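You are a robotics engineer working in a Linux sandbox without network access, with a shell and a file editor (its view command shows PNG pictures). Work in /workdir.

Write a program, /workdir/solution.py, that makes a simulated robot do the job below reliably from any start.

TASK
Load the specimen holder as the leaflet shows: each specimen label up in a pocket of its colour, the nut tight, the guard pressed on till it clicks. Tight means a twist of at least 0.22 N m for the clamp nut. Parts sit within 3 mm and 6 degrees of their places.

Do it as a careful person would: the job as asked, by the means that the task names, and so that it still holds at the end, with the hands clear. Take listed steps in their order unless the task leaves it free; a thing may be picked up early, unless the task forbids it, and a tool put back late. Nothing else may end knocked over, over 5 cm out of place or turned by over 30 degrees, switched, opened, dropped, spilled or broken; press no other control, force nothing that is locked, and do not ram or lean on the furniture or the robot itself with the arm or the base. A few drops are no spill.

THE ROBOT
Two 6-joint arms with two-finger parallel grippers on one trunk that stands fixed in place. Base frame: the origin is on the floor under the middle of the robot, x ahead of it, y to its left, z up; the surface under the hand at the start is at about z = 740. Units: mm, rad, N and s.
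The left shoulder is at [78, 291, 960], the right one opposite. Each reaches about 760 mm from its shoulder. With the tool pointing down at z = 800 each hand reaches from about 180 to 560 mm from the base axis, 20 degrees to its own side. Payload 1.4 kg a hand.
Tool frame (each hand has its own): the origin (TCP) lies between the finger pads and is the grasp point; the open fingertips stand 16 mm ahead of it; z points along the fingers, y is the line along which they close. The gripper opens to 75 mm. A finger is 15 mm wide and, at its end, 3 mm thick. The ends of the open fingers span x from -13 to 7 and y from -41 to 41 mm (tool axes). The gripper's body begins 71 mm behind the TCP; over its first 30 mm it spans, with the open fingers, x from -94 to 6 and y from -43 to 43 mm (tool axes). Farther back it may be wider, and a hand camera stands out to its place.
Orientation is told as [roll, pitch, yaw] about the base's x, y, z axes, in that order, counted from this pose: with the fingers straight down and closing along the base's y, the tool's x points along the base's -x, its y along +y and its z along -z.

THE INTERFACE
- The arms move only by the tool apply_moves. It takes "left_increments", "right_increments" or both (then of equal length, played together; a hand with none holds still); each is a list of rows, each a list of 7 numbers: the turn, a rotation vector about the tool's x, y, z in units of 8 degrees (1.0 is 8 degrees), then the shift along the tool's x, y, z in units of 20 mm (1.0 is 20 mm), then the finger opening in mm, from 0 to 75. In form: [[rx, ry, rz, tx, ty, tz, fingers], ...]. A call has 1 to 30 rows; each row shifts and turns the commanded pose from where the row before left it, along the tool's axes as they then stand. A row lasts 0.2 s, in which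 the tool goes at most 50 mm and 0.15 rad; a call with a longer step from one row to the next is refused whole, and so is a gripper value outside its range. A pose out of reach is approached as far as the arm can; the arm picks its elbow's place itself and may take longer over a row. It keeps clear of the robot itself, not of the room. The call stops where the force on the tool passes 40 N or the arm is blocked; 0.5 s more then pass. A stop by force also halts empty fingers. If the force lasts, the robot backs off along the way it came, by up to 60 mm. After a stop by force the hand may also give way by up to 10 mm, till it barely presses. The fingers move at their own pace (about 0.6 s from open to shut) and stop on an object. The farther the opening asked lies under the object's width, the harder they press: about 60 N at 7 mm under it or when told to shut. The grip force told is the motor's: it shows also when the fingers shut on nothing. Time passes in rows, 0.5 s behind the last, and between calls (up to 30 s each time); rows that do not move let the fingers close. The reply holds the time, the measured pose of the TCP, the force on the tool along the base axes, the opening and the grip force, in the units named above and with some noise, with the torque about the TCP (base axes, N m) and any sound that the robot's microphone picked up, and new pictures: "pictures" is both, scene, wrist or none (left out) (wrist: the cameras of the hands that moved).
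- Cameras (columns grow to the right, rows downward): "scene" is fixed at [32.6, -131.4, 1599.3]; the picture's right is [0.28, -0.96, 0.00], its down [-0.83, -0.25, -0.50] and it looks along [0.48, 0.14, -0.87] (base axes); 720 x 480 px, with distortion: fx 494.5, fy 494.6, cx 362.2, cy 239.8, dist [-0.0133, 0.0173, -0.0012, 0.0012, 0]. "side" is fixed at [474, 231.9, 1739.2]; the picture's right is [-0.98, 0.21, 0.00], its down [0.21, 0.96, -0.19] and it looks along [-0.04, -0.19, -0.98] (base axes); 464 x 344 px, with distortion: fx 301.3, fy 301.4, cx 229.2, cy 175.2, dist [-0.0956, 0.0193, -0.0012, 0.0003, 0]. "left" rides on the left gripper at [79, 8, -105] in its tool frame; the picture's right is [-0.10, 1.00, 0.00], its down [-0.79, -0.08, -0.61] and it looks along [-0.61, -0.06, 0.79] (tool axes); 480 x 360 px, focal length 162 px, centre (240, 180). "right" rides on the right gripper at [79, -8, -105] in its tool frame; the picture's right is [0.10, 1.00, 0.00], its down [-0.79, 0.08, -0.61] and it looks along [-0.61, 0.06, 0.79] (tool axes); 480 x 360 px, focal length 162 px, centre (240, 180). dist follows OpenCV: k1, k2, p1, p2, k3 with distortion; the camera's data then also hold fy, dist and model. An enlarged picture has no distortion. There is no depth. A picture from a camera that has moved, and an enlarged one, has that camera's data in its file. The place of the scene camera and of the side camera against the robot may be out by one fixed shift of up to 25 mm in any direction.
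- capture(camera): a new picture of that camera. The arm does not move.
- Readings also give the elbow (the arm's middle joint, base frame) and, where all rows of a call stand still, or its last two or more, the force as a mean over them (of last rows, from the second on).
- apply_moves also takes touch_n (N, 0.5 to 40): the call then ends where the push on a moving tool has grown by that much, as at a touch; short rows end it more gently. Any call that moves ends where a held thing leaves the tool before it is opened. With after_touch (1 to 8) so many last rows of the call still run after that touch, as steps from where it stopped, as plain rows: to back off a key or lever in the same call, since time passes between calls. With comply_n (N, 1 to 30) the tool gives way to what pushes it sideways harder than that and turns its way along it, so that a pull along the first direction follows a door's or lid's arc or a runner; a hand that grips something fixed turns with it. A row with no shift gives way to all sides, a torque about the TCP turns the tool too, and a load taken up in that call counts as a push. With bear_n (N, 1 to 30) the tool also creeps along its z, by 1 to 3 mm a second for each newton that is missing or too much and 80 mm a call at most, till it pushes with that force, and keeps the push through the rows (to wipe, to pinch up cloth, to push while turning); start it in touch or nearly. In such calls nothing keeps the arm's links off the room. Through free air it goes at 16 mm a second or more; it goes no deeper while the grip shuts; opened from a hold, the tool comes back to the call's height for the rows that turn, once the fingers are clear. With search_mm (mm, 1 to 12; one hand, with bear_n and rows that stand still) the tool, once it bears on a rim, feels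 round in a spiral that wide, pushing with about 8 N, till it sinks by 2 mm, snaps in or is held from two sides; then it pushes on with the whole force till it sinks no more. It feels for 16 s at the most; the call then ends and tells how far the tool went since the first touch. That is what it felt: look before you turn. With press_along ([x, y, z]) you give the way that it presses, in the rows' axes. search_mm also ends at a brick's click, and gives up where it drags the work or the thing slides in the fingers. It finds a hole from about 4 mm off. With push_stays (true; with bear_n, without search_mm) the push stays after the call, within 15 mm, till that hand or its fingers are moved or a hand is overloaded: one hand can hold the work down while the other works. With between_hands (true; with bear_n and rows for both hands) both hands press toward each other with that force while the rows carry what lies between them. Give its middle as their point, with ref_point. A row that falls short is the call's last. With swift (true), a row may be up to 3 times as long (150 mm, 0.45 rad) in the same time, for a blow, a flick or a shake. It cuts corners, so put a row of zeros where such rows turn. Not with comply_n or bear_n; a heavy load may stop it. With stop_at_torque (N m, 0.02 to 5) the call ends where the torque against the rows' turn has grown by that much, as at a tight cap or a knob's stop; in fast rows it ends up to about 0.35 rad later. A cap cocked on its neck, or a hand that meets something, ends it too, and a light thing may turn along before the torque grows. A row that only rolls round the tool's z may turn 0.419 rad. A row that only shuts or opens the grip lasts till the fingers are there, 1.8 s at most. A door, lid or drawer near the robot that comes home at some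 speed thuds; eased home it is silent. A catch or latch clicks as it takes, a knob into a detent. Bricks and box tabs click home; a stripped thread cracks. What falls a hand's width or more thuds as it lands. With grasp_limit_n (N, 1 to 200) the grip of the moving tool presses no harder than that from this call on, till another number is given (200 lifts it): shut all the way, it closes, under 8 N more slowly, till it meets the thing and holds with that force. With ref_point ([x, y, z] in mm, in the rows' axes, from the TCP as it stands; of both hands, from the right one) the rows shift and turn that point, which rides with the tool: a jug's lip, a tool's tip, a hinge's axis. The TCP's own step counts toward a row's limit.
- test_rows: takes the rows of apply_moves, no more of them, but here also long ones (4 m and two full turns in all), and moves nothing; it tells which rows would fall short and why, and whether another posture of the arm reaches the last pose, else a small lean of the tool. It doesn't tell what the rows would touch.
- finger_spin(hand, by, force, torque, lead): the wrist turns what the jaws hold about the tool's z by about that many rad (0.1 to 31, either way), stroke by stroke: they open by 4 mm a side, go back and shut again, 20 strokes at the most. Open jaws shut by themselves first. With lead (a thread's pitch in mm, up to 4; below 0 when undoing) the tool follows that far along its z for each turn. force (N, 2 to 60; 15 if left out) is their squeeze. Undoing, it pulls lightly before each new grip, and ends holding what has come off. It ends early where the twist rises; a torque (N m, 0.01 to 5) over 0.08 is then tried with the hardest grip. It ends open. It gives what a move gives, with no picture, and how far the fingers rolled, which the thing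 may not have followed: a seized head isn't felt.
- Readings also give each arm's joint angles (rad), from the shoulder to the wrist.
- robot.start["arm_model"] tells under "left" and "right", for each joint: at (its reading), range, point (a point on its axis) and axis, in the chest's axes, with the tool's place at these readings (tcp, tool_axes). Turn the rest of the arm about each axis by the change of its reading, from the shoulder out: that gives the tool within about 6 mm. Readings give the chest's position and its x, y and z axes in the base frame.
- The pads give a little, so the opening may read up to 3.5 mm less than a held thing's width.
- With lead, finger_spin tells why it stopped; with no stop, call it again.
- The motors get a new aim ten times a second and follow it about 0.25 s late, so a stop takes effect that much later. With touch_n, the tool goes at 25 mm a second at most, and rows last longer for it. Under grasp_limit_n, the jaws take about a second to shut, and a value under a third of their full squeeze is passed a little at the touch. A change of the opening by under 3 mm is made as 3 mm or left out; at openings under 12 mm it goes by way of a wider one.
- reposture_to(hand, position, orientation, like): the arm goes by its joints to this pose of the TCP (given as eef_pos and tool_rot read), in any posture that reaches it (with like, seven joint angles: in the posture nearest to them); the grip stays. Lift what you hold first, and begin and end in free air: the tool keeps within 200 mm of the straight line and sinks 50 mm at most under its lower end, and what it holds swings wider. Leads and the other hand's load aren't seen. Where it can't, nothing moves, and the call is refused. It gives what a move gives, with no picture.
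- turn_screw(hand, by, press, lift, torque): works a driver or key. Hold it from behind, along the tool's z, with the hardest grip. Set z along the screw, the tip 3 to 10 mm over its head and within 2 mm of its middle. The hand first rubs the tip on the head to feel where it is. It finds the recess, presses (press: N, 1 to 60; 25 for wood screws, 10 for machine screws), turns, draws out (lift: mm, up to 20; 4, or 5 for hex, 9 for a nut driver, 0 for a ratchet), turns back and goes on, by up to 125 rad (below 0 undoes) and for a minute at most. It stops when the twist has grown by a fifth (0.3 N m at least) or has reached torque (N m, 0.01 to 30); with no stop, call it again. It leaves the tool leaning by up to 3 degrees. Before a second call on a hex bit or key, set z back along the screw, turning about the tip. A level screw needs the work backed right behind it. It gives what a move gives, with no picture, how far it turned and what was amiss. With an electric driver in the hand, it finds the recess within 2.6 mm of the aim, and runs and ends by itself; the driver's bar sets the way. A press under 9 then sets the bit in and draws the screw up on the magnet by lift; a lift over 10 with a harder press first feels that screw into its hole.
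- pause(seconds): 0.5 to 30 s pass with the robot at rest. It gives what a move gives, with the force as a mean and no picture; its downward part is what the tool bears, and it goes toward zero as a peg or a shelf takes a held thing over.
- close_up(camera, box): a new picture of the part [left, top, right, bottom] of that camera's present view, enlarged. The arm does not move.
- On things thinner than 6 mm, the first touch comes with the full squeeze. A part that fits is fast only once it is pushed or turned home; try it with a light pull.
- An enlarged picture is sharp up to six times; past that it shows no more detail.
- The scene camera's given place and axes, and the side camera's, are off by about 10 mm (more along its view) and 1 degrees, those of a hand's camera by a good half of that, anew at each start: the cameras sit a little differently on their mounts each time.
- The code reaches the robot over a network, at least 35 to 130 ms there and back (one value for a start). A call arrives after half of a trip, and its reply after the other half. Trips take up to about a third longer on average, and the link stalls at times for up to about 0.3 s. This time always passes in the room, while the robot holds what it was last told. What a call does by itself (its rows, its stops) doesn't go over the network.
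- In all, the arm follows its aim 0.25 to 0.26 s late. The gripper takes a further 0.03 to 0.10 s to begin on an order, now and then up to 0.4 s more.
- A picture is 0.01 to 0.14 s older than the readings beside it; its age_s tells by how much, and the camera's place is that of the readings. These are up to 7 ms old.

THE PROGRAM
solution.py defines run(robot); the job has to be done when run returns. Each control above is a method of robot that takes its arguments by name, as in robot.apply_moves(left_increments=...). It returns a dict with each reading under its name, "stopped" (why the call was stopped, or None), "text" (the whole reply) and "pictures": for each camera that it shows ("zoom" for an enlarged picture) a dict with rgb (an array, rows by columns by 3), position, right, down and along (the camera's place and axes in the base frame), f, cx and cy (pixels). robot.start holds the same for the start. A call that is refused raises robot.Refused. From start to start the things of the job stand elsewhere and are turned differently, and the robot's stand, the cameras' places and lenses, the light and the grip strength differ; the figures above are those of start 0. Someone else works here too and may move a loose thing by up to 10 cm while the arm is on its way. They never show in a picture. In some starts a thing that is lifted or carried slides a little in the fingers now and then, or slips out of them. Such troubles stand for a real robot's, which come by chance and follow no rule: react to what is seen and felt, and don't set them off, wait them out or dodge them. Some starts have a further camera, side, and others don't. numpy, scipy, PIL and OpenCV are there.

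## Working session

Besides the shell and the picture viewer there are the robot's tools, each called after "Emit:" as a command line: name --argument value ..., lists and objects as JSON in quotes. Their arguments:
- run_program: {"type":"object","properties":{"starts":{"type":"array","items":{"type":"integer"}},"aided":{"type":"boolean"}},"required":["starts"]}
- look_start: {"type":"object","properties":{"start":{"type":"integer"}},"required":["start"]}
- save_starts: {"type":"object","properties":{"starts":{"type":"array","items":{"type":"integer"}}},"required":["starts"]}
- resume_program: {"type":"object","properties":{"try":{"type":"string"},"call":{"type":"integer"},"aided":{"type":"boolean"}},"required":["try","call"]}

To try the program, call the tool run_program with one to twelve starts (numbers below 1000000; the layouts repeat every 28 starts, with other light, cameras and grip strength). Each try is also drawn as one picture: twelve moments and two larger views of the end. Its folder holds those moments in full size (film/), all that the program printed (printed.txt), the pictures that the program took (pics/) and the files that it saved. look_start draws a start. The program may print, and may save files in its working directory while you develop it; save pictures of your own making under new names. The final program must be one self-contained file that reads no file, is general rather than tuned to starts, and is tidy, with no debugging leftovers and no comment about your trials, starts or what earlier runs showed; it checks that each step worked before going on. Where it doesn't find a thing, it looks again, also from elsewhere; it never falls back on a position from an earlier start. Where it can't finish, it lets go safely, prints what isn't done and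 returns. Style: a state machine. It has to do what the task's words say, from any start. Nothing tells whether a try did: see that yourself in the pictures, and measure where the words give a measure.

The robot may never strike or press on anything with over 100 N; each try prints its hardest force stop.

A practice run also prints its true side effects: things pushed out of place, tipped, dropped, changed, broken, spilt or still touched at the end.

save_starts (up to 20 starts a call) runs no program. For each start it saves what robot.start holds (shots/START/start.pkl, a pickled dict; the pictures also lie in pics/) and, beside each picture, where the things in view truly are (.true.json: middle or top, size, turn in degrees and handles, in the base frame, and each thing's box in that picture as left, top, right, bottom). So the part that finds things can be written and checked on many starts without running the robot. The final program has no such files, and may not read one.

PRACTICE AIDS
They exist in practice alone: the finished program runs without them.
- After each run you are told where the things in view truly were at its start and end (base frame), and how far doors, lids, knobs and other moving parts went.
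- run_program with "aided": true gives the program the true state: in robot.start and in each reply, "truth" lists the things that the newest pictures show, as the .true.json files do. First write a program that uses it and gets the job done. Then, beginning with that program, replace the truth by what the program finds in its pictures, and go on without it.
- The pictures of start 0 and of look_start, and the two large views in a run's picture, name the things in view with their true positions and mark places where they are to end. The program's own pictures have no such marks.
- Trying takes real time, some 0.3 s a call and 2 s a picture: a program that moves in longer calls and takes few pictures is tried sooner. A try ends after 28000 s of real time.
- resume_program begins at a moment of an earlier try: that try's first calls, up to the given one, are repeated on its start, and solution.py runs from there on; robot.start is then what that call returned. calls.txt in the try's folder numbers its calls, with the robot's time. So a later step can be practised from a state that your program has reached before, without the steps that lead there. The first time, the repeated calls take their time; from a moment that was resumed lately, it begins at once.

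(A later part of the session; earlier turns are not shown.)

View /tmp/m1.png

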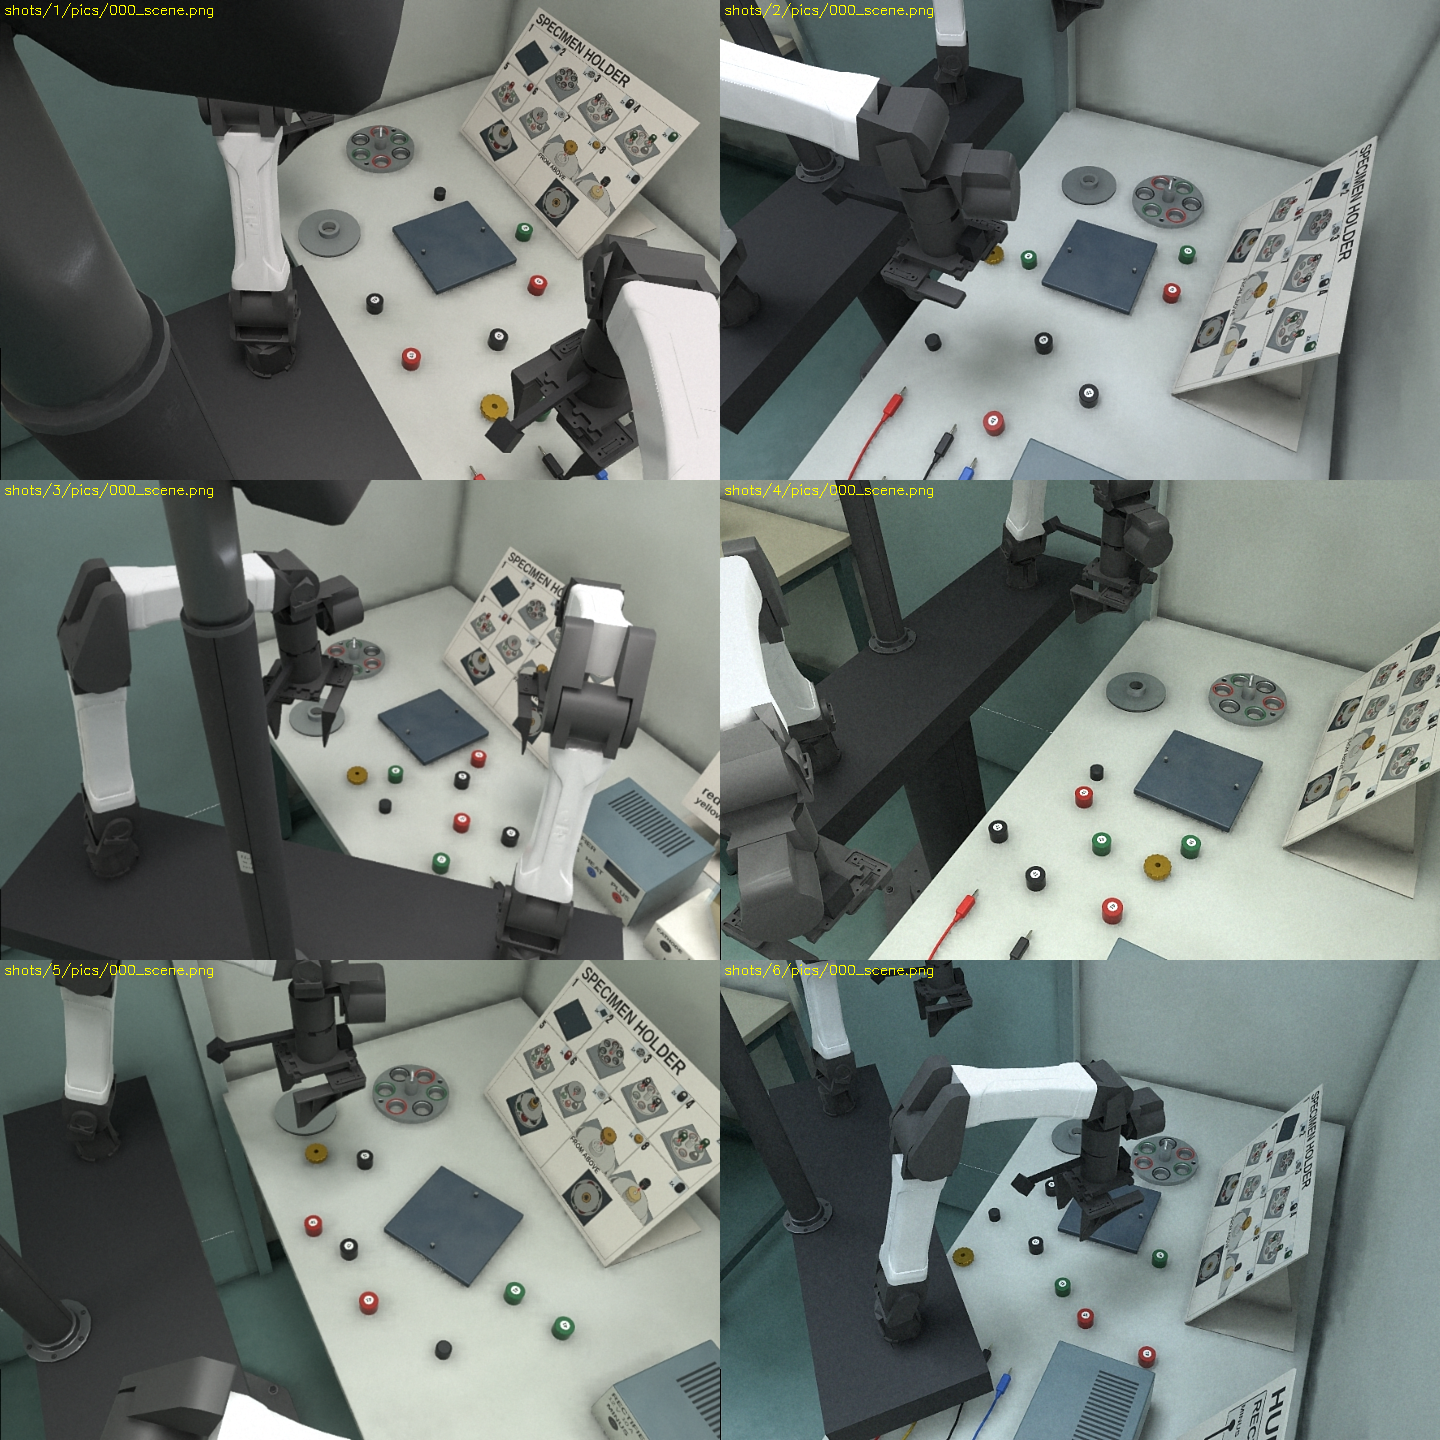

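View /tmp/m2.png

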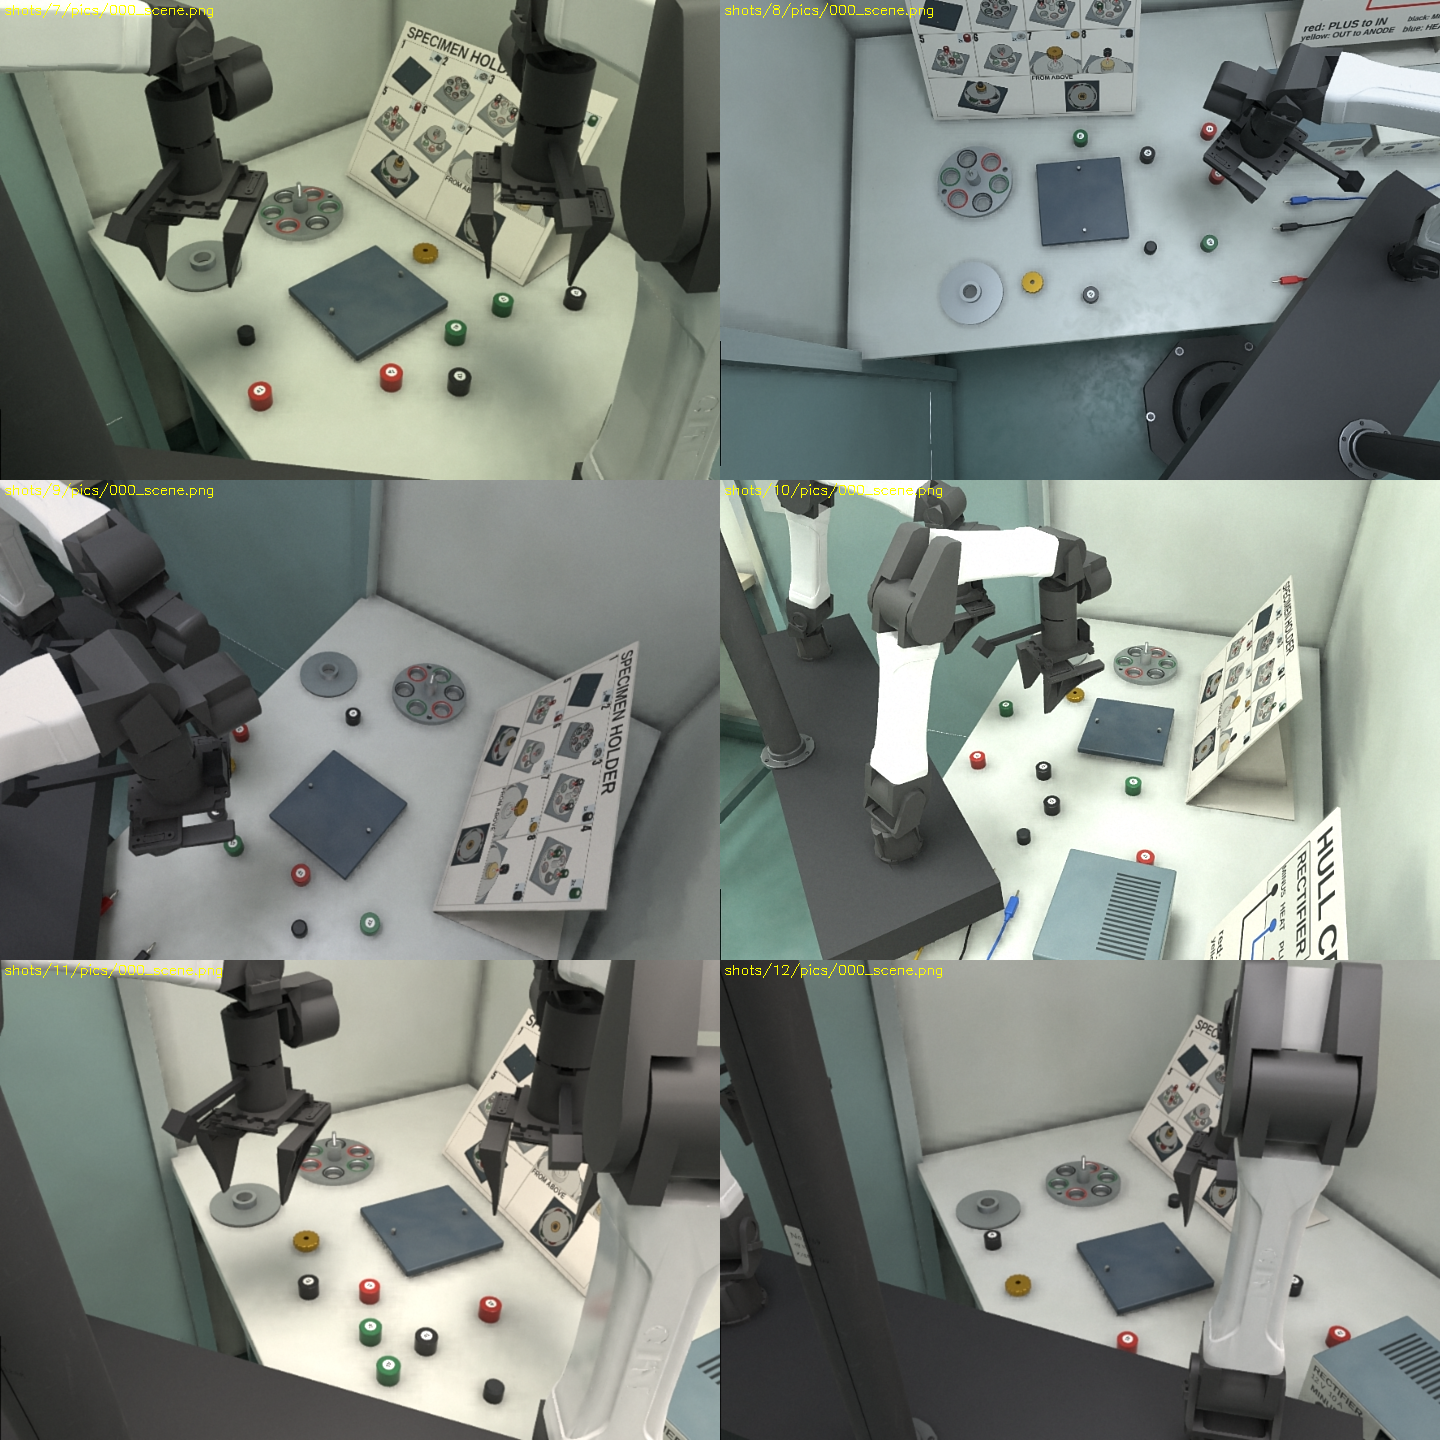

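```bash
cd /workdir; cat > tools/stats.py <<'EOF'
import pickle, json, glob, numpy as np, os
np.set_printoptions(precision=2, suppress=True, linewidth=200)
def truth(s):
    th={}
    for f in glob.glob(f'shots/{s}/pics/*.true.json'):
        for t in json.load(open(f))['things']:
            th[(t['name'],tuple(t['centre']))]=t
    return list(th.values())
if __name__=='__main__':
  for s in sorted(int(x) for x in os.listdir('shots')):
    st=pickle.load(open(f'shots/{s}/start.pkl','rb'))
    th=truth(s)
    p=st['pictures']
    print(s, list(p), 'scene',np.array(p['scene']['position']),p['scene']['f'],p['scene']['rgb'].shape[:2],'side',np.array(p['side']['position']) if 'side' in p else None, 'hf',p['left']['f'],p['right']['f'], p['left']['rgb'].shape[:2], 'chest',st['chest position'], st['left_eef_pos'], st['right_eef_pos'])
    print('    ', '; '.join(f"{t['name'][:7]} {int(t['centre'][0])},{int(t['centre'][1])}"+(f",{int(t['foot_top_z'][0])},y{int(t['yaw'])}" if 'load' in t['name'] or 'disc' in t['name'] else '')+(f" TILT{t['tilt']}" if t['tilt'] and 'plug' not in t['name'] else '') for t in sorted(th,key=lambda t:t['name']) if 'plug' not in t['name']))
EOF
python3 tools/stats.py | head -44
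```

```text
0 ['scene', 'right', 'left', 'side'] scene [  32.6 -131.4 1599.3] 494.5 (480, 720) side [ 474.   231.9 1739.2] hf 161.5 161.5 (360, 480) chest [0.0, 0.1, 960.0] [298.3, 151.5, 978.2] [306.0, -135.6, 957.8]
     black s 368,-256; black s 342,-158; clamp n 395,-131; green s 529,-286; green s 261,-76; holder  743,151,740,y-124; loading 573,-61,740,y-127; pressur 584,265; rectifi 311,-431; red spe 504,122; red spe 378,16; thread  431,154
1 ['scene', 'right', 'left', 'side'] scene [  -1.7 -129.  1552.4] 578.3 (480, 720) side [ 418.9  466.  1826.4] hf 161.5 161.5 (360, 480) chest [0.1, -0.1, 960.0] [186.2, 625.6, 958.7] [271.4, 21.6, 959.8]
     black s 413,226; black s 266,380; clamp n 340,132; green s 596,399; green s 398,98; holder  471,747,740,y125; loading 460,435,740,y-91; pressur 268,573; rectifi 575,-35; red spe 540,286; red spe 268,259; thread  510,563
2 ['scene', 'right', 'left', 'side'] scene [ 665.7 -471.3 1477.3] 490.6 (480, 720) side [ 237.2  175.1 1716.5] hf 161.5 161.5 (360, 480) chest [0.1, 0.0, 959.8] [273.5, 450.6, 1015.9] [350.1, -182.1, 958.9]
     black s 478,-125; black s 580,-180; clamp n 305,12; green s 649,151; green s 376,25; holder  573,286,740,y4; loading 505,70,740,y-90; pressur 400,270; rectifi 625,-385; red spe 467,-273; red spe 645,54; thread  306,-192
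3 ['scene', 'right', 'left', 'side'] scene [-399.  -183.6 1643.4] 632.1 (480, 720) side [ 472.4  201.3 1733.9] hf 161.5 161.5 (360, 480) chest [-0.1, -0.0, 960.0] [263.5, 78.8, 999.9] [367.7, -304.3, 959.0]
     black s 351,-278; black s 463,-175; clamp n 425,23; green s 444,-49; green s 263,-169; holder  792,133,740,y-44; hull ce 187,-598; loading 607,-92,740,y47; pressur 573,154; rectifi 346,-467; red spe 530,-199; red spe 359,-190; thread  363,-48
4 ['scene', 'right', 'left', 'side'] scene [ 761.  -710.3 1556. ] 632.1 (480, 720) side [ 194.2 -285.9 1837.7] hf 161.5 161.5 (360, 480) chest [0.2, -0.1, 959.9] [305.7, 129.9, 960.6] [307.8, -542.9, 959.4]
     black s 330,-224; black s 428,-272; clamp n 579,-168; green s 611,-113; green s 486,-171; holder  583,280,740,y-117; hull ce 655,-640; loading 573,34,740,y88; pressur 377,204; red spe 418,-98; red spe 552,-268; thread  410,-36
5 ['scene', 'right', 'left', 'side'] scene [ 210.2 -473.9 1654.8] 632.1 (480, 720) side [ 782.9 -211.6 2111.8] hf 161.5 161.5 (360, 480) chest [-0.1, 0.1, 960.1] [356.5, 174.8, 959.1] [264.0, -454.6, 956.2]
     black s 477,184; black s 380,23; clamp n 402,235; green s 623,-231; green s 586,-152; holder  626,306,740,y-89; loading 561,2,740,y-62; pressur 421,345; rectifi 675,-435; red spe 371,-78; red spe 342,88; thread  443,-190
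6 ['scene', 'right', 'left', 'side'] scene [ 103.9 -899.5 1736.8] 632.1 (480, 720) side [ 369.6  298.7 1731.9] hf 161.5 161.5 (360, 480) chest [-0.1, -0.1, 959.9] [296.6, 396.9, 955.0] [364.8, -281.8, 957.8]
     black s 426,-21; black s 338,-154; clamp n 199,-119; green s 545,-283; green s 348,-268; holder  690,-38,740,y53; leaflet 729,-329; loading 513,-131,740,y-135; pressur 545,118; rectifi 276,-537; red spe 424,-460; red spe 359,-347; thread  289,-40
7 ['scene', 'right', 'left', 'side'] scene [-168.1 -159.4 1408.4] 632.1 (480, 720) side [ 459.6  380.3 2040.8] hf 161.5 161.5 (360, 480) chest [-0.1, 0.1, 960.0] [315.2, 102.5, 959.1] [314.5, -239.1, 998.6]
     black s 544,-364; black s 369,-195; clamp n 629,-141; green s 454,-190; green s 518,-258; holder  720,82,740,y-134; loading 513,-60,740,y-135; pressur 564,208; rectifi 276,-467; red spe 365,-108; red spe 316,52; thread  418,99
8 ['scene', 'right', 'left', 'side'] scene [ 325.3  229.1 1777.2] 544.9 (480, 720) side [ 714.   -61.7 2116.4] hf 161.5 161.5 (360, 480) chest [0.1, -0.0, 960.2] [281.7, 438.1, 1012.1] [329.3, -216.2, 958.0]
     black s 449,74; black s 543,-218; clamp n 550,125; green s 671,-161; green s 338,-148; holder  776,44,740,y151; hull ce 187,-598; loading 583,-60,740,y-135; pressur 628,214; rectifi 346,-467; red spe 480,-339; red spe 409,-272; thread  420,-71
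9 ['scene', 'right', 'left', 'side'] scene [ 484.  -426.2 1545.1] 490.8 (480, 720) side [ 464.6  413.4 1673.3] hf 161.5 161.5 (360, 480) chest [0.0, 0.0, 960.0] [267.9, 56.0, 959.3] [303.1, -138.2, 997.9]
     black s 584,129; black s 322,-30; clamp n 334,63; green s 347,-91; green s 541,-250; holder  747,165,740,y165; loading 526,-59,740,y-140; pressur 554,251; rectifi 311,-431; red spe 449,-159; red spe 369,128; thread  437,-237
10 ['scene', 'right', 'left', 'side'] scene [  10.4 -944.2 1584.6] 632.1 (480, 720) side [ 361.8  137.8 1786.9] hf 161.5 161.5 (360, 480) chest [-0.1, -0.1, 960.0] [265.6, 56.5, 962.2] [347.4, -187.1, 959.1]
     black s 361,-164; black s 334,-251; clamp n 533,22; green s 486,-283; green s 379,48; holder  734,43,740,y84; leaflet 760,-268; loading 567,-139,740,y46; pressur 592,190; rectifi 276,-537; red spe 264,-73; red spe 409,-437; thread  260,-288
11 ['scene', 'right', 'left', 'side'] scene [-198.6 -207.8 1354.5] 610.1 (480, 720) side [ 331.9   84.5 1745. ] hf 161.5 161.5 (360, 480) chest [-0.1, 0.0, 960.0] [321.5, 84.0, 960.4] [321.1, -230.1, 1002.7]
     black s 339,-131; black s 382,49; clamp n 480,94; green s 331,-59; green s 279,-99; holder  716,137,740,y18; leaflet 718,-256; loading 574,-79,740,y-137; pressur 541,233; rectifi 276,-467; red spe 402,-35; red spe 422,-200; thread  293,-226
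12 ['scene', 'right', 'left', 'side'] scene [-319.5 -267.  1402.6] 600.0 (480, 720) side [ 474.3  332.4 1728.8] hf 161.5 161.5 (360, 480) chest [-0.1, -0.0, 960.0] [282.9, 423.9, 956.4] [311.9, -242.7, 957.9]
     black s 409,130; black s 473,-363; clamp n 326,44; green s 207,-271; green s 228,-28; holder  643,49,740,y65; loading 442,-127,740,y-138; pressur 500,186; rectifi 240,-502; red spe 380,-432; red spe 265,-152; thread  641,-136
13 ['scene', 'right', 'left', 'side'] scene [-897.    16.6 1722. ] 632.1 (480, 720) side [ 722.   188.2 1715.3] hf 161.5 161.5 (360, 480) chest [0.0, -0.1, 959.9] [308.1, 139.8, 958.6] [352.8, -175.5, 959.1]
     black s 536,-218; black s 441,-307; clamp n 356,127; green s 419,-89; green s 475,95; holder  719,162,740,y-148; leaflet 722,-254; loading 549,-15,740,y-135; pressur 584,296; rectifi 311,-431; red spe 635,-131; red spe 359,-43; thread  295,-73
14 ['scene', 'right', 'left', 'side'] scene [ 371.9 -478.8 1527.8] 532.7 (480, 720) side [ 396.1  378.1 1753.8] hf 161.5 161.5 (360, 480) chest [0.1, -0.0, 960.1] [321.9, 525.7, 958.6] [309.4, -123.1, 958.8]
     black s 616,-134; black s 428,175; clamp n 395,8; green s 369,-150; green s 448,-172; holder  738,96,740,y-105; leaflet 707,-255; loading 548,-25,740,y-135; pressur 563,203; rectifi 311,-431; red spe 341,-51; red spe 481,139; thread  486,260
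15 ['scene', 'right', 'left', 'side'] scene [ 644.  -454.6 1567.7] 542.8 (480, 720) side [ 207.2  248.8 1731.4] hf 161.5 161.5 (360, 480) chest [0.1, -0.1, 960.1] [311.3, 125.5, 991.3] [288.7, -166.9, 1007.3]
     black s 430,-87; black s 457,-203; clamp n 308,-21; green s 411,-139; green s 379,-235; holder  506,288,740,y178; leaflet 728,154; loading 451,61,740,y-94; pressur 303,244; red spe 479,-302; red spe 263,-128; thread  287,41
16 ['scene', 'right', 'left', 'side'] scene [ 996.6   14.6 1575. ] 496.3 (480, 720) side [ 451.4  161.4 1731.8] hf 161.5 161.5 (360, 480) chest [-0.1, 0.1, 960.0] [308.7, 123.8, 958.4] [293.6, -158.6, 1000.7]
     black s 499,150; black s 310,-112; clamp n 448,7; green s 458,-124; green s 364,-82; holder  760,95,740,y126; loading 615,-59,740,y-133; pressur 659,250; rectifi 382,-431; red spe 479,-279; red spe 532,-177; thread  341,5
17 ['scene', 'right', 'left', 'side'] scene [-146.7  100.4 1522.8] 632.1 (480, 720) side [ 471.9  284.1 1768.6] hf 161.5 161.5 (360, 480) chest [-0.0, 0.1, 959.9] [263.1, 457.1, 985.3] [303.2, -141.3, 980.9]
     black s 340,-155; black s 415,-82; clamp n 410,-208; green s 465,-174; green s 323,4; holder  745,168,740,y-81; loading 567,-10,740,y-119; pressur 579,266; rectifi 311,-431; red spe 323,-91; red spe 380,129; thread  723,-46
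18 ['scene', 'right', 'left', 'side'] scene [ 759.9 -646.2 1487.2] 632.1 (480, 720) side [ 285.5 -271.8 1767.9] hf 161.5 161.5 (360, 480) chest [0.1, 0.1, 960.0] [356.0, 174.2, 958.8] [272.3, -452.3, 1010.9]
     black s 645,154; black s 338,32; clamp n 346,-213; green s 419,-107; green s 513,-223; holder  524,247,740,y86; loading 559,23,740,y-96; pressur 359,179; red spe 417,-38; red spe 544,-138; thread  691,49
19 ['scene', 'right', 'left', 'side'] scene [ 709.1   56.4 1617.5] 557.6 (480, 720) side [ -88.1  146.8 2062.9] hf 161.5 161.5 (360, 480) chest [-0.1, -0.0, 959.9] [304.3, 350.0, 958.0] [268.6, 18.6, 960.3]
     black s 224,0; black s 457,57; clamp n 242,258; green s 245,176; green s 239,347; holder  444,544,740,y-131; loading 382,291,740,y-92; pressur 252,526; rectifi 525,-185; red spe 312,159; red spe 517,236; thread  448,172
28 ['scene', 'right', 'left', 'side'] scene [-369.6  -25.3 1742.3] 632.1 (480, 720) side [ 153.    38.7 2060.3] hf 161.5 161.5 (360, 480) chest [-0.1, -0.1, 960.0] [355.0, 174.4, 958.8] [311.3, -125.9, 958.0]
     black s 368,-256; black s 342,-158; clamp n 395,-131; green s 529,-286; green s 261,-76; holder  743,151,740,y-124; loading 573,-61,740,y-127; pressur 584,265; rectifi 311,-431; red spe 504,122; red spe 378,16; thread  431,154
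29 ['scene', 'right', 'left', 'side'] scene [ 581.1 -192.9 1497.4] 555.2 (480, 720) side [ 165.6  214.2 1769.1] hf 161.5 161.5 (360, 480) chest [-0.2, -0.1, 959.9] [185.9, 624.5, 958.9] [264.4, 54.6, 961.2]
     black s 413,226; black s 266,380; clamp n 340,132; green s 596,399; green s 398,99; holder  471,748,740,y125; loading 460,435,740,y-91; pressur 268,573; rectifi 575,-35; red spe 540,286; red spe 268,259; thread  510,564Exception ignored on flushing sys.stdout:
BrokenPipeError: [Errno 32] Broken pipe
```

```bash
cd /workdir; cat runs/002_start0/pics/006_zoom.json; echo; cat runs/002_start0/pics/008_zoom.json; echo; python3 - <<'EOF'
import pickle,os
print([s for s in os.listdir('shots') if 'side' not in pickle.load(open(f'shots/{s}/start.pkl','rb'))['pictures']])
st=pickle.load(open('shots/0/start.pkl','rb'))
print({k:v for k,v in st['pictures']['left'].items() if k!='rgb'})
print({k:v for k,v in st['pictures']['scene'].items() if k!='rgb'})
EOF
cat > solution.py <<'EOF'
import numpy as np, pickle, time
from scipy.spatial.transform import Rotation as Rot
def run(robot):
    def show(tag, r, h='right'):
        print(tag, r['t'], r[h+'_eef_pos'], r[h+'_tool_rot'], r[h+'_ft_force'], r[h+'_wrist_torque'], r[h+'_joint angles'], r[h+'_opening'], r['stopped'])
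    show('start', robot.start)
    z=[0,0,0,0,0,0,75]
    r=robot.apply_moves(right_increments=[z]*2); print(r['text']); print(r.keys())
    for i in range(3):
        r=robot.apply_moves(right_increments=[z]*2); show('zero',r)
    for i in range(8):
        r=robot.apply_moves(right_increments=[[0,0,0,-0.05,0,0,75]]); show('x-1mm',r)
    for i in range(8):
        r=robot.apply_moves(right_increments=[[0,0,0,0.05,0,0,75]]); show('x+1mm',r)
    for i in range(6):
        r=robot.apply_moves(right_increments=[[0,0,0,0,0.05,0,75]]); show('y+1mm',r)
    for i in range(6):
        r=robot.apply_moves(right_increments=[[0,0,0,0,-0.05,0,75]]); show('y-1mm',r)
    for i in range(6):
        r=robot.apply_moves(right_increments=[[0,0,0,0,0,0.05,75]]); show('z+1mm',r)
    for i in range(6):
        r=robot.apply_moves(right_increments=[[0,0,0,0,0,-0.05,75]]); show('z-1mm',r)
    r=robot.apply_moves(right_increments=[[0,0,0,-1,0,0,75]]*5); show('x-100',r)
    r=robot.pause(seconds=1); show('pause',r)
    r=robot.apply_moves(right_increments=[z]*2); show('zero',r)
    r=robot.apply_moves(right_increments=[[0,0,0,0,0,1,75]]*4); show('z+80',r)
    r=robot.pause(seconds=1); show('pause',r)
    r=robot.apply_moves(right_increments=[[0,0,0,0,0,-1,75]]*4); show('z-80',r)
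    r=robot.pause(seconds=1); show('pause',r)
    r=robot.apply_moves(right_increments=[[0,0,0,-1,0,0,75]]*12); show('x-240',r); print(r['text'])
    r=robot.apply_moves(right_increments=[[0,0,0,1,0,0,75]]*5); show('x+100',r)
    r=robot.test_rows(right_increments=[[0,0,0,-10,0,0,75]]*2); print(r['text'], r.keys())
    r=robot.capture(camera='right'); print(r['text'], r.keys())
    r=robot.close_up(camera='right', box=[160,110,320,230]); print(r['text'], r.keys()); print({k:v for k,v in r['pictures']['zoom'].items() if k!='rgb'})
EOF
```

```text
{"position": [32.6, -131.4, 1599.3], "right": [0.2849, -0.9586, 0.0], "down": [-0.8312, -0.247, -0.4981], "along": [0.4774, 0.1419, -0.8671], "f": 3174.8, "cx": 599.4, "cy": 929.7, "age_s": 0.069}
{"position": [474.0, 231.9, 1739.2], "right": [-0.9772, 0.2122, 0.0], "down": [0.2082, 0.9586, -0.1944], "along": [-0.0413, -0.19, -0.9809], "f": 1128.0, "cx": 440.5, "cy": -55.5, "age_s": 0.087}
[]
{'position': array([ 217.9,  162.3, 1082.3]), 'right': array([ 0.1065,  0.9941, -0.0201]), 'down': array([ 0.7816, -0.0712,  0.6197]), 'along': array([ 0.6147, -0.0818, -0.7845]), 'f': 161.5, 'cx': 240.0, 'cy': 180.0, 'age_s': 0.029}
{'position': array([  32.6, -131.4, 1599.3]), 'right': array([ 0.2849, -0.9586,  0.    ]), 'down': array([-0.8312, -0.247 , -0.4981]), 'along': array([ 0.4774,  0.1419, -0.8671]), 'f': 494.5, 'cx': 362.2, 'cy': 239.8, 'fy': 494.6, 'dist': array([-0.0133,  0.0173, -0.0012,  0.0012,  0.    ]), 'model': 'radial', 'age_s': 0.074}
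```

Emit:
run_program --starts '[0]'

```text
start 0: the program ran to its end; ended at 48 s after 56 calls; force stops 0; side effects: none; picture: runs/004_start0/film.png
truly, at the start (base frame, mm): loading plate middle [573.0, -61.0, 753.0], turned -127.0 degrees; holder disc middle [743.0, 151.0, 774.0], turned -124.0 degrees; black specimen middle [368.0, -256.0, 752.0], turned -120.0 degrees; green specimen middle [529.0, -286.0, 752.0], turned 58.0 degrees; red specimen middle [504.0, 122.0, 752.0], turned 43.0 degrees; black specimen middle [342.0, -158.0, 752.0], turned 136.0 degrees; green specimen middle [261.0, -76.0, 752.0], turned 118.0 degrees; red specimen middle [378.0, 16.0, 752.0], turned -1.0 degrees; pressure plate middle [584.0, 265.0, 749.0], turned 107.0 degrees; clamp nut middle [395.0, -131.0, 747.0], turned 135.0 degrees; thread guard middle [431.0, 154.0, 750.0], turned -151.0 degrees; black plug middle [206.0, -238.0, 747.0], turned 45.0 degrees; red plug middle [146.0, -151.0, 747.0], turned 45.0 degrees; blue plug middle [221.0, -296.0, 747.0], turned 45.0 degrees; rectifier middle [311.0, -431.0, 791.0], turned -135.0 degrees
truly, at the end (base frame, mm): loading plate middle [573.0, -61.0, 753.0], turned -127.0 degrees; holder disc middle [743.0, 151.0, 774.0], turned -124.0 degrees; black specimen middle [368.0, -256.0, 752.0], turned -120.0 degrees; green specimen middle [529.0, -286.0, 752.0], turned 58.0 degrees; red specimen middle [504.0, 122.0, 752.0], turned 43.0 degrees; black specimen middle [342.0, -158.0, 752.0], turned 136.0 degrees; green specimen middle [261.0, -76.0, 752.0], turned 118.0 degrees; red specimen middle [378.0, 16.0, 752.0], turned -1.0 degrees; pressure plate middle [584.0, 265.0, 749.0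], turned 107.0 degrees; clamp nut middle [395.0, -131.0, 747.0], turned 135.0 degrees; thread guard middle [431.0, 154.0, 750.0], turned -151.0 degrees; black plug middle [206.0, -238.0, 747.0], turned 45.0 degrees; red plug middle [146.0, -151.0, 747.0], turned 45.0 degrees; blue plug middle [221.0, -296.0, 747.0], turned 45.0 degrees; rectifier middle [311.0, -431.0, 791.0], turned -135.0 degrees
0.405] 75.0 None
z+80 41.0 [403.3, -133.2, 890.1] [-0.006, -0.007, 0.009] [-0.4, 0.7, 1.8] [-0.02, 0.08, -0.06] [0.412, 0.616, 0.0, 1.374, 1.148, 1.58, 0.403] 75.0 None
pause 42.6 [406.7, -131.7, 889.4] [0.0, -0.023, 0.009] [1.6, 1.6, 2.5] [-0.02, 0.1, -0.03] [0.41, 0.616, 0.0, 1.375, 1.131, 1.58, 0.401] 75.0 None
z-80 44.0 [408.3, -131.3, 944.7] [-0.007, -0.007, 0.009] [-0.7, -0.5, -2.9] [0.04, -0.07, -0.05] [0.41, 0.625, 0.0, 1.141, 1.372, 1.58, 0.401] 75.0 None
pause 45.5 [404.3, -133.1, 945.9] [-0.014, 0.01, 0.009] [-1.4, -0.7, -4.1] [0.01, -0.04, -0.09] [0.41, 0.625, 0.0, 1.141, 1.391, 1.58, 0.401] 75.0 None
x-240 46.5 [445.3, -129.3, 965.4] [0.012, -0.054, 0.003] [-6.7, -2.2, -3.7] [0.07, -0.09, -0.07] [0.382, 0.768, 0.0, 0.812, 1.508, 1.58, 0.379] 75.0 None
t: 46.5
left_eef_pos: [298.4, 151.5, 978.2]
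left_tool_rot: [-0.021, -0.009, -0.007]
left_ft_force: [-1.2, -0.1, 0.6]
left_wrist_torque: [0.04, -0.03, -0.01]
left_opening: 75.0
left_grip_force: 0.1
left_joint angles: [0.476, 0.164, 0.0, 1.655, 1.307, 1.555, 0.469]
left_elbow: [116.0, 271.1, 1219.9]
right_eef_pos: [445.3, -129.3, 965.4]
right_tool_rot: [0.012, -0.054, 0.003]
right_ft_force: [-6.7, -2.2, -3.7]
right_wrist_torque: [0.07, -0.09, -0.07]
right_opening: 75.0
right_grip_force: 0.1
right_joint angles: [0.382, 0.768, 0.0, 0.812, 1.508, 1.58, 0.379]
right_elbow: [249.0, -224.0, 1150.0]
right hand out of reach, approached as far as the arm can: row 2 (row 2: joint 4 at its end (1 is at the shoulder); short by 5.0 mm and 0.0 rad)
right joints allow a turn about the tool's z of: [1.745, -2.443]
chest position: [0.0, 0.1, 960.0]
chest axes: [[1.0, 0.0, 0.0], [0.0, 1.0, 0.0], [0.0, 0.0, 1.0]]
x+100 48.1 [338.8, -138.8, 953.3] [-0.019, 0.023, 0.031] [5.1, 1.8, 0.8] [-0.01, 0.05, 0.09] [0.469, 0.375, 0.0, 1.489, 1.307, 1.58, 0.438] 75.0 None
right hand would fall short: row 1, 2 (row 1: joint 4 at its end (1 is at the shoulder); short by 97.0 mm and 0.0 rad; no clear posture reaches the last pose from here) dict_keys(['stopped', 'text', 'right hand would fall short', 'pictures'])
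taken dict_keys(['stopped', 'text', 'taken', 'pictures'])
3.00 times; it has an f, cx and cy of its own dict_keys(['stopped', 'text', '3.00 times; it has an f, cx and cy of its own', 'pictures'])
{'position': array([ 262.8, -145.1, 1058.3]), 'right': array([-0.1236,  0.9922, -0.0147]), 'down': array([0.7937, 0.1077, 0.5986]), 'along': array([ 0.5955,  0.0623, -0.801 ]), 'f': 484.5, 'cx': 240.0, 'cy': 210.0, 'age_s': 0.04}
```

```bash
cd /workdir; cat runs/004_start0/printed.txt | head -80
```

```text
start 0.0 [306.0, -135.6, 957.8] [-0.003, -0.009, 0.017] [0.5, -0.2, -0.6] [-0.01, -0.01, 0.01] [0.522, 0.232, 0.0, 1.651, 1.251, 1.578, 0.504] 75.0 None
t: 1.0
left_eef_pos: [298.5, 151.6, 978.2]
left_tool_rot: [-0.021, -0.009, -0.007]
left_ft_force: [-0.5, 0.3, -0.1]
left_mean force: [0.11, -0.02, -0.18]
left_wrist_torque: [0.01, -0.02, 0.02]
left_opening: 75.0
left_grip_force: 0.0
left_joint angles: [0.476, 0.164, 0.0, 1.655, 1.307, 1.555, 0.469]
left_elbow: [116.0, 271.1, 1219.9]
right_eef_pos: [306.0, -135.6, 957.8]
right_tool_rot: [-0.003, -0.009, 0.017]
right_ft_force: [0.5, 0.1, -0.2]
right_mean force: [-0.17, -0.09, -0.1]
right_wrist_torque: [0.01, -0.02, -0.02]
right_opening: 75.0
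right_grip_force: 0.0
right_joint angles: [0.522, 0.232, 0.0, 1.651, 1.251, 1.578, 0.504]
right_elbow: [130.0, -260.0, 1217.0]
right joints allow a turn about the tool's z of: [1.571, -2.618]
chest position: [0.0, 0.1, 960.0]
chest axes: [[1.0, 0.0, 0.0], [0.0, 1.0, 0.0], [0.0, 0.0, 1.0]]
dict_keys(['stopped', 'text', 't', 'left_eef_pos', 'left_tool_rot', 'left_ft_force', 'left_mean force', 'left_wrist_torque', 'left_opening', 'left_grip_force', 'left_joint angles', 'left_elbow', 'right_eef_pos', 'right_tool_rot', 'right_ft_force', 'right_mean force', 'right_wrist_torque', 'right_opening', 'right_grip_force', 'right_joint angles', 'right_elbow', "right joints allow a turn about the tool's z of", 'chest position', 'chest axes', 'pictures'])
zero 2.0 [306.0, -135.6, 957.8] [-0.003, -0.009, 0.017] [-0.4, 0.3, -0.7] [0.0, 0.01, 0.01] [0.522, 0.232, 0.0, 1.651, 1.251, 1.578, 0.504] 75.0 None
zero 3.0 [306.0, -135.6, 957.8] [-0.003, -0.009, 0.017] [0.9, 0.3, -0.6] [0.0, 0.02, 0.01] [0.522, 0.232, 0.0, 1.651, 1.251, 1.578, 0.504] 75.0 None
zero 3.9 [306.0, -135.6, 957.8] [-0.003, -0.009, 0.017] [0.9, -0.1, 0.1] [-0.01, 0.0, 0.02] [0.522, 0.232, 0.0, 1.651, 1.251, 1.578, 0.504] 75.0 None
x-1mm 4.7 [306.1, -135.7, 957.8] [-0.003, -0.009, 0.017] [-1.5, -0.9, -0.6] [0.03, 0.01, 0.01] [0.522, 0.232, 0.0, 1.651, 1.251, 1.578, 0.504] 75.0 None
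x-1mm 5.5 [306.2, -135.7, 957.9] [-0.003, -0.009, 0.017] [-3.0, -0.8, -1.7] [0.0, -0.02, -0.01] [0.52, 0.232, 0.0, 1.651, 1.253, 1.578, 0.504] 75.0 None
x-1mm 6.3 [306.4, -135.8, 957.9] [-0.003, -0.009, 0.016] [-2.1, -1.1, -0.8] [0.02, -0.03, -0.02] [0.52, 0.232, 0.0, 1.649, 1.253, 1.578, 0.504] 75.0 None
x-1mm 7.0 [306.5, -136.0, 958.0] [-0.003, -0.009, 0.016] [-2.7, -1.8, -1.8] [0.01, -0.01, -0.02] [0.52, 0.232, 0.0, 1.649, 1.253, 1.578, 0.504] 75.0 None
x-1mm 7.8 [306.6, -135.8, 958.0] [-0.003, -0.009, 0.016] [-4.5, -1.7, -1.9] [-0.03, 0.01, -0.03] [0.52, 0.234, 0.0, 1.649, 1.253, 1.578, 0.504] 75.0 None
x-1mm 8.6 [306.8, -135.7, 958.1] [-0.003, -0.009, 0.016] [-5.2, -1.9, -2.4] [0.01, -0.01, -0.04] [0.52, 0.234, 0.0, 1.648, 1.253, 1.578, 0.504] 75.0 None
x-1mm 9.4 [308.2, -135.1, 959.2] [-0.002, -0.012, 0.016] [-4.7, -1.3, -2.6] [0.03, -0.04, -0.05] [0.52, 0.236, 0.0, 1.642, 1.253, 1.578, 0.504] 75.0 None
x-1mm 10.2 [308.6, -135.6, 958.8] [-0.002, -0.012, 0.014] [-5.9, -2.4, -2.4] [0.05, -0.04, -0.05] [0.517, 0.237, 0.0, 1.642, 1.253, 1.578, 0.504] 75.0 None
x+1mm 11.0 [308.7, -135.6, 958.9] [-0.002, -0.012, 0.014] [-4.5, -1.7, -1.5] [-0.02, 0.01, -0.05] [0.517, 0.237, 0.0, 1.642, 1.253, 1.578, 0.504] 75.0 None
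x+1mm 11.8 [308.7, -135.5, 958.9] [-0.002, -0.012, 0.014] [-3.1, -2.6, -1.1] [0.01, 0.01, 0.01] [0.518, 0.237, 0.0, 1.642, 1.253, 1.578, 0.504] 75.0 None
x+1mm 12.5 [308.7, -135.5, 958.8] [-0.002, -0.012, 0.014] [-2.8, -1.0, -1.1] [-0.05, 0.03, -0.03] [0.517, 0.237, 0.0, 1.642, 1.253, 1.578, 0.504] 75.0 None
x+1mm 13.3 [308.6, -135.3, 958.8] [-0.002, -0.012, 0.014] [-1.9, -0.8, 0.0] [0.03, -0.02, -0.02] [0.518, 0.237, 0.0, 1.642, 1.253, 1.578, 0.504] 75.0 None
x+1mm 14.1 [308.4, -135.2, 958.8] [-0.002, -0.012, 0.014] [-1.5, -0.2, -0.2] [-0.02, 0.01, 0.03] [0.518, 0.236, 0.0, 1.642, 1.253, 1.578, 0.504] 75.0 None
x+1mm 14.9 [308.3, -135.0, 958.8] [-0.002, -0.012, 0.016] [-0.2, 0.0, 0.5] [-0.02, 0.03, -0.02] [0.52, 0.236, 0.0, 1.642, 1.253, 1.578, 0.504] 75.0 None
x+1mm 15.7 [308.1, -134.9, 958.7] [-0.002, -0.012, 0.016] [2.7, 1.7, 1.8] [-0.02, 0.01, 0.02] [0.52, 0.236, 0.0, 1.644, 1.251, 1.578, 0.504] 75.0 None
x+1mm 16.5 [307.9, -134.8, 958.5] [-0.002, -0.012, 0.018] [3.9, 1.1, 2.1] [-0.03, 0.05, 0.01] [0.52, 0.236, 0.0, 1.644, 1.251, 1.578, 0.504] 75.0 None
y+1mm 17.2 [307.8, -134.6, 958.6] [-0.002, -0.012, 0.018] [1.1, 0.3, 0.7] [0.0, 0.0, 0.0] [0.522, 0.236, 0.0, 1.644, 1.251, 1.578, 0.504] 75.0 None
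y+1mm 18.0 [307.7, -134.5, 958.6] [-0.002, -0.012, 0.018] [1.4, -0.4, 1.1] [0.0, -0.01, 0.01] [0.522, 0.236, 0.0, 1.644, 1.251, 1.578, 0.504] 75.0 None
y+1mm 18.8 [307.7, -134.4, 958.6] [-0.002, -0.012, 0.018] [0.0, -0.8, 0.9] [0.0, -0.02, 0.07] [0.522, 0.236, 0.0, 1.644, 1.253, 1.578, 0.504] 75.0 None
y+1mm 19.6 [307.1, -133.9, 958.4] [-0.002, -0.012, 0.019] [0.6, -1.1, 0.4] [0.02, -0.01, 0.06] [0.524, 0.236, 0.0, 1.644, 1.253, 1.578, 0.504] 75.0 None
y+1mm 20.4 [306.3, -132.6, 958.6] [-0.002, -0.013, 0.025] [-0.8, -1.6, 0.4] [-0.05, 0.0, 0.03] [0.529, 0.236, 0.0, 1.644, 1.253, 1.578, 0.504] 75.0 None
y+1mm 21.1 [305.6, -132.0, 958.6] [-0.002, -0.012, 0.026] [-1.1, -1.2, 0.0] [0.04, -0.01, 0.1] [0.532, 0.236, 0.0, 1.644, 1.253, 1.578, 0.506] 75.0 None
y-1mm 21.9 [305.7, -132.0, 958.6] [-0.002, -0.012, 0.026] [-1.3, -2.1, -0.2] [-0.01, -0.01, 0.06] [0.532, 0.236, 0.0, 1.642, 1.253, 1.578, 0.506] 75.0 None
y-1mm 22.7 [305.9, -132.4, 958.6] [-0.002, -0.012, 0.024] [-0.3, 0.0, -0.4] [0.03, 0.0, 0.07] [0.531, 0.236, 0.0, 1.644, 1.253, 1.578, 0.506] 75.0 None
y-1mm 23.5 [306.4, -132.3, 958.7] [-0.002, -0.012, 0.023] [-0.1, -0.4, 0.2] [-0.01, 0.01, 0.08] [0.531, 0.236, 0.0, 1.644, 1.253, 1.578, 0.506] 75.0 None
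y-1mm 24.3 [306.6, -132.8, 958.7] [-0.002, -0.012, 0.023] [0.3, -0.1, 0.3] [0.02, -0.03, 0.05] [0.529, 0.236, 0.0, 1.644, 1.253, 1.578, 0.506] 75.0 None
y-1mm 25.1 [306.7, -133.2, 958.8] [-0.002, -0.012, 0.021] [0.7, 1.1, 1.8] [-0.02, 0.0, -0.02] [0.527, 0.236, 0.0, 1.644, 1.251, 1.578, 0.506] 75.0 None
y-1mm 25.8 [306.6, -133.3, 958.7] [-0.002, -0.012, 0.021] [2.2, 1.5, 1.1] [0.03, 0.04, 0.01] [0.527, 0.236, 0.0, 1.644, 1.251, 1.578, 0.506] 75.0 None
z+1mm 26.6 [306.6, -133.3, 958.7] [-0.002, -0.012, 0.021] [1.7, 1.7, 1.3] [-0.07, 0.02, -0.02] [0.527, 0.236, 0.0, 1.644, 1.251, 1.578, 0.506] 75.0 None
z+1mm 27.4 [306.6, -133.4, 958.7] [-0.002, -0.012, 0.021] [1.6, 0.9, 1.4] [0.0, 0.04, 0.01] [0.527, 0.236, 0.0, 1.644, 1.251, 1.578, 0.506] 75.0 None
z+1mm 28.2 [305.9, -133.8, 957.5] [-0.004, -0.009, 0.021] [2.6, 1.7, 1.4] [0.0, 0.04, 0.02] [0.527, 0.236, 0.0, 1.649, 1.251, 1.578, 0.506] 75.0 None
z+1mm 29.2 [304.7, -134.6, 956.4] [-0.007, -0.003, 0.021] [3.3, 2.7, 2.4] [-0.03, 0.07, -0.04] [0.527, 0.236, 0.0, 1.655, 1.251, 1.578, 0.506] 75.0 None
z+1mm 29.9 [304.6, -134.6, 956.3] [-0.007, -0.003, 0.021] [2.5, 2.5, 2.2] [-0.04, 0.09, -0.02] [0.527, 0.236, 0.0, 1.655, 1.251, 1.578, 0.506] 75.0 None
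z+1mm 30.7 [304.0, -134.9, 955.5] [-0.007, -0.002, 0.021] [1.9, 2.5, 2.3] [-0.06, 0.07, -0.04] [0.527, 0.236, 0.0, 1.658, 1.251, 1.578, 0.506] 75.0 None
z-1mm 31.5 [304.0, -134.9, 955.5] [-0.007, -0.002, 0.021] [0.4, 0.7, 0.9] [-0.05, 0.04, -0.03] [0.527, 0.236, 0.0, 1.658, 1.251, 1.578, 0.506] 75.0 None
z-1mm 32.3 [303.9, -135.0, 955.4] [-0.007, -0.002, 0.021] [0.9, 0.5, 1.1] [-0.04, 0.06, -0.03] [0.527, 0.236, 0.0, 1.658, 1.25, 1.578, 0.506] 75.0 None
z-1mm 33.2 [303.9, -135.0, 955.4] [-0.009, -0.002, 0.021] [1.0, 1.6, 0.9] [-0.03, -0.01, -0.02] [0.527, 0.236, 0.0, 1.658, 1.251, 1.578, 0.506] 75.0 None
z-1mm 34.0 [304.0, -135.0, 955.5] [-0.009, -0.002, 0.019] [0.7, 0.5, 0.4] [-0.01, 0.01, -0.01] [0.527, 0.236, 0.0, 1.658, 1.251, 1.578, 0.506] 75.0 None
z-1mm 34.7 [304.0, -135.0, 955.5] [-0.009, -0.002, 0.019] [0.0, 0.1, -0.5] [0.01, 0.01, 0.0] [0.527, 0.236, 0.0, 1.658, 1.251, 1.578, 0.506] 75.0 None
z-1mm 35.5 [304.0, -135.1, 955.5] [-0.009, -0.002, 0.019] [-0.7, 0.2, -0.6] [0.0, -0.01, -0.01] [0.525, 0.236, 0.0, 1.658, 1.251, 1.578, 0.506] 75.0 None
x-100 37.1 [408.7, -129.6, 961.0] [0.009, -0.042, 0.002] [-7.3, -3.3, -3.2] [0.02, -0.08, -0.07] [0.414, 0.59, 0.0, 1.127, 1.382, 1.58, 0.41] 75.0 None
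pause 38.7 [406.1, -131.0, 961.3] [0.004, -0.03, 0.007] [-6.4, -1.8, -2.7] [0.0, -0.09, -0.05] [0.414, 0.59, 0.0, 1.127, 1.395, 1.58, 0.405] 75.0 None
zero 39.6 [406.2, -131.1, 961.4] [0.003, -0.032, 0.007] [-7.1, -3.1, -2.9] [0.04, -0.09, -0.06] [0.412, 0.59, 0.0, 1.126, 1.395, 1.58, 0.405] 75.0 None
z+80 41.0 [403.3, -133.2, 890.1] [-0.006, -0.007, 0.009] [-0.4, 0.7, 1.8] [-0.02, 0.08, -0.06] [0.412, 0.616, 0.0, 1.374, 1.148, 1.58, 0.403] 75.0 None
pause 42.6 [406.7, -131.7, 889.4] [0.0, -0.023, 0.009] [1.6, 1.6, 2.5] [-0.02, 0.1, -0.03] [0.41, 0.616, 0.0, 1.375, 1.131, 1.58, 0.401] 75.0 None
z-80 44.0 [408.3, -131.3, 944.7] [-0.007, -0.007, 0.009] [-0.7, -0.5, -2.9] [0.04, -0.07, -0.05] [0.41, 0.625, 0.0, 1.141, 1.372, 1.58, 0.401] 75.0 None
pause 45.5 [404.3, -133.1, 945.9] [-0.014, 0.01, 0.009] [-1.4, -0.7, -4.1] [0.01, -0.04, -0.09] [0.41, 0.625, 0.0, 1.141, 1.391, 1.58, 0.401] 75.0 None
x-240 46.5 [445.3, -129.3, 965.4] [0.012, -0.054, 0.003] [-6.7, -2.2, -3.7] [0.07, -0.09, -0.07] [0.382, 0.768, 0.0, 0.812, 1.508, 1.58, 0.379] 75.0 None
t: 46.5
left_eef_pos: [298.4, 151.5, 978.2]
left_tool_rot: [-0.021, -0.009, -0.007]
left_ft_force: [-1.2, -0.1, 0.6]
left_wrist_torque: [0.04, -0.03, -0.01]
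```

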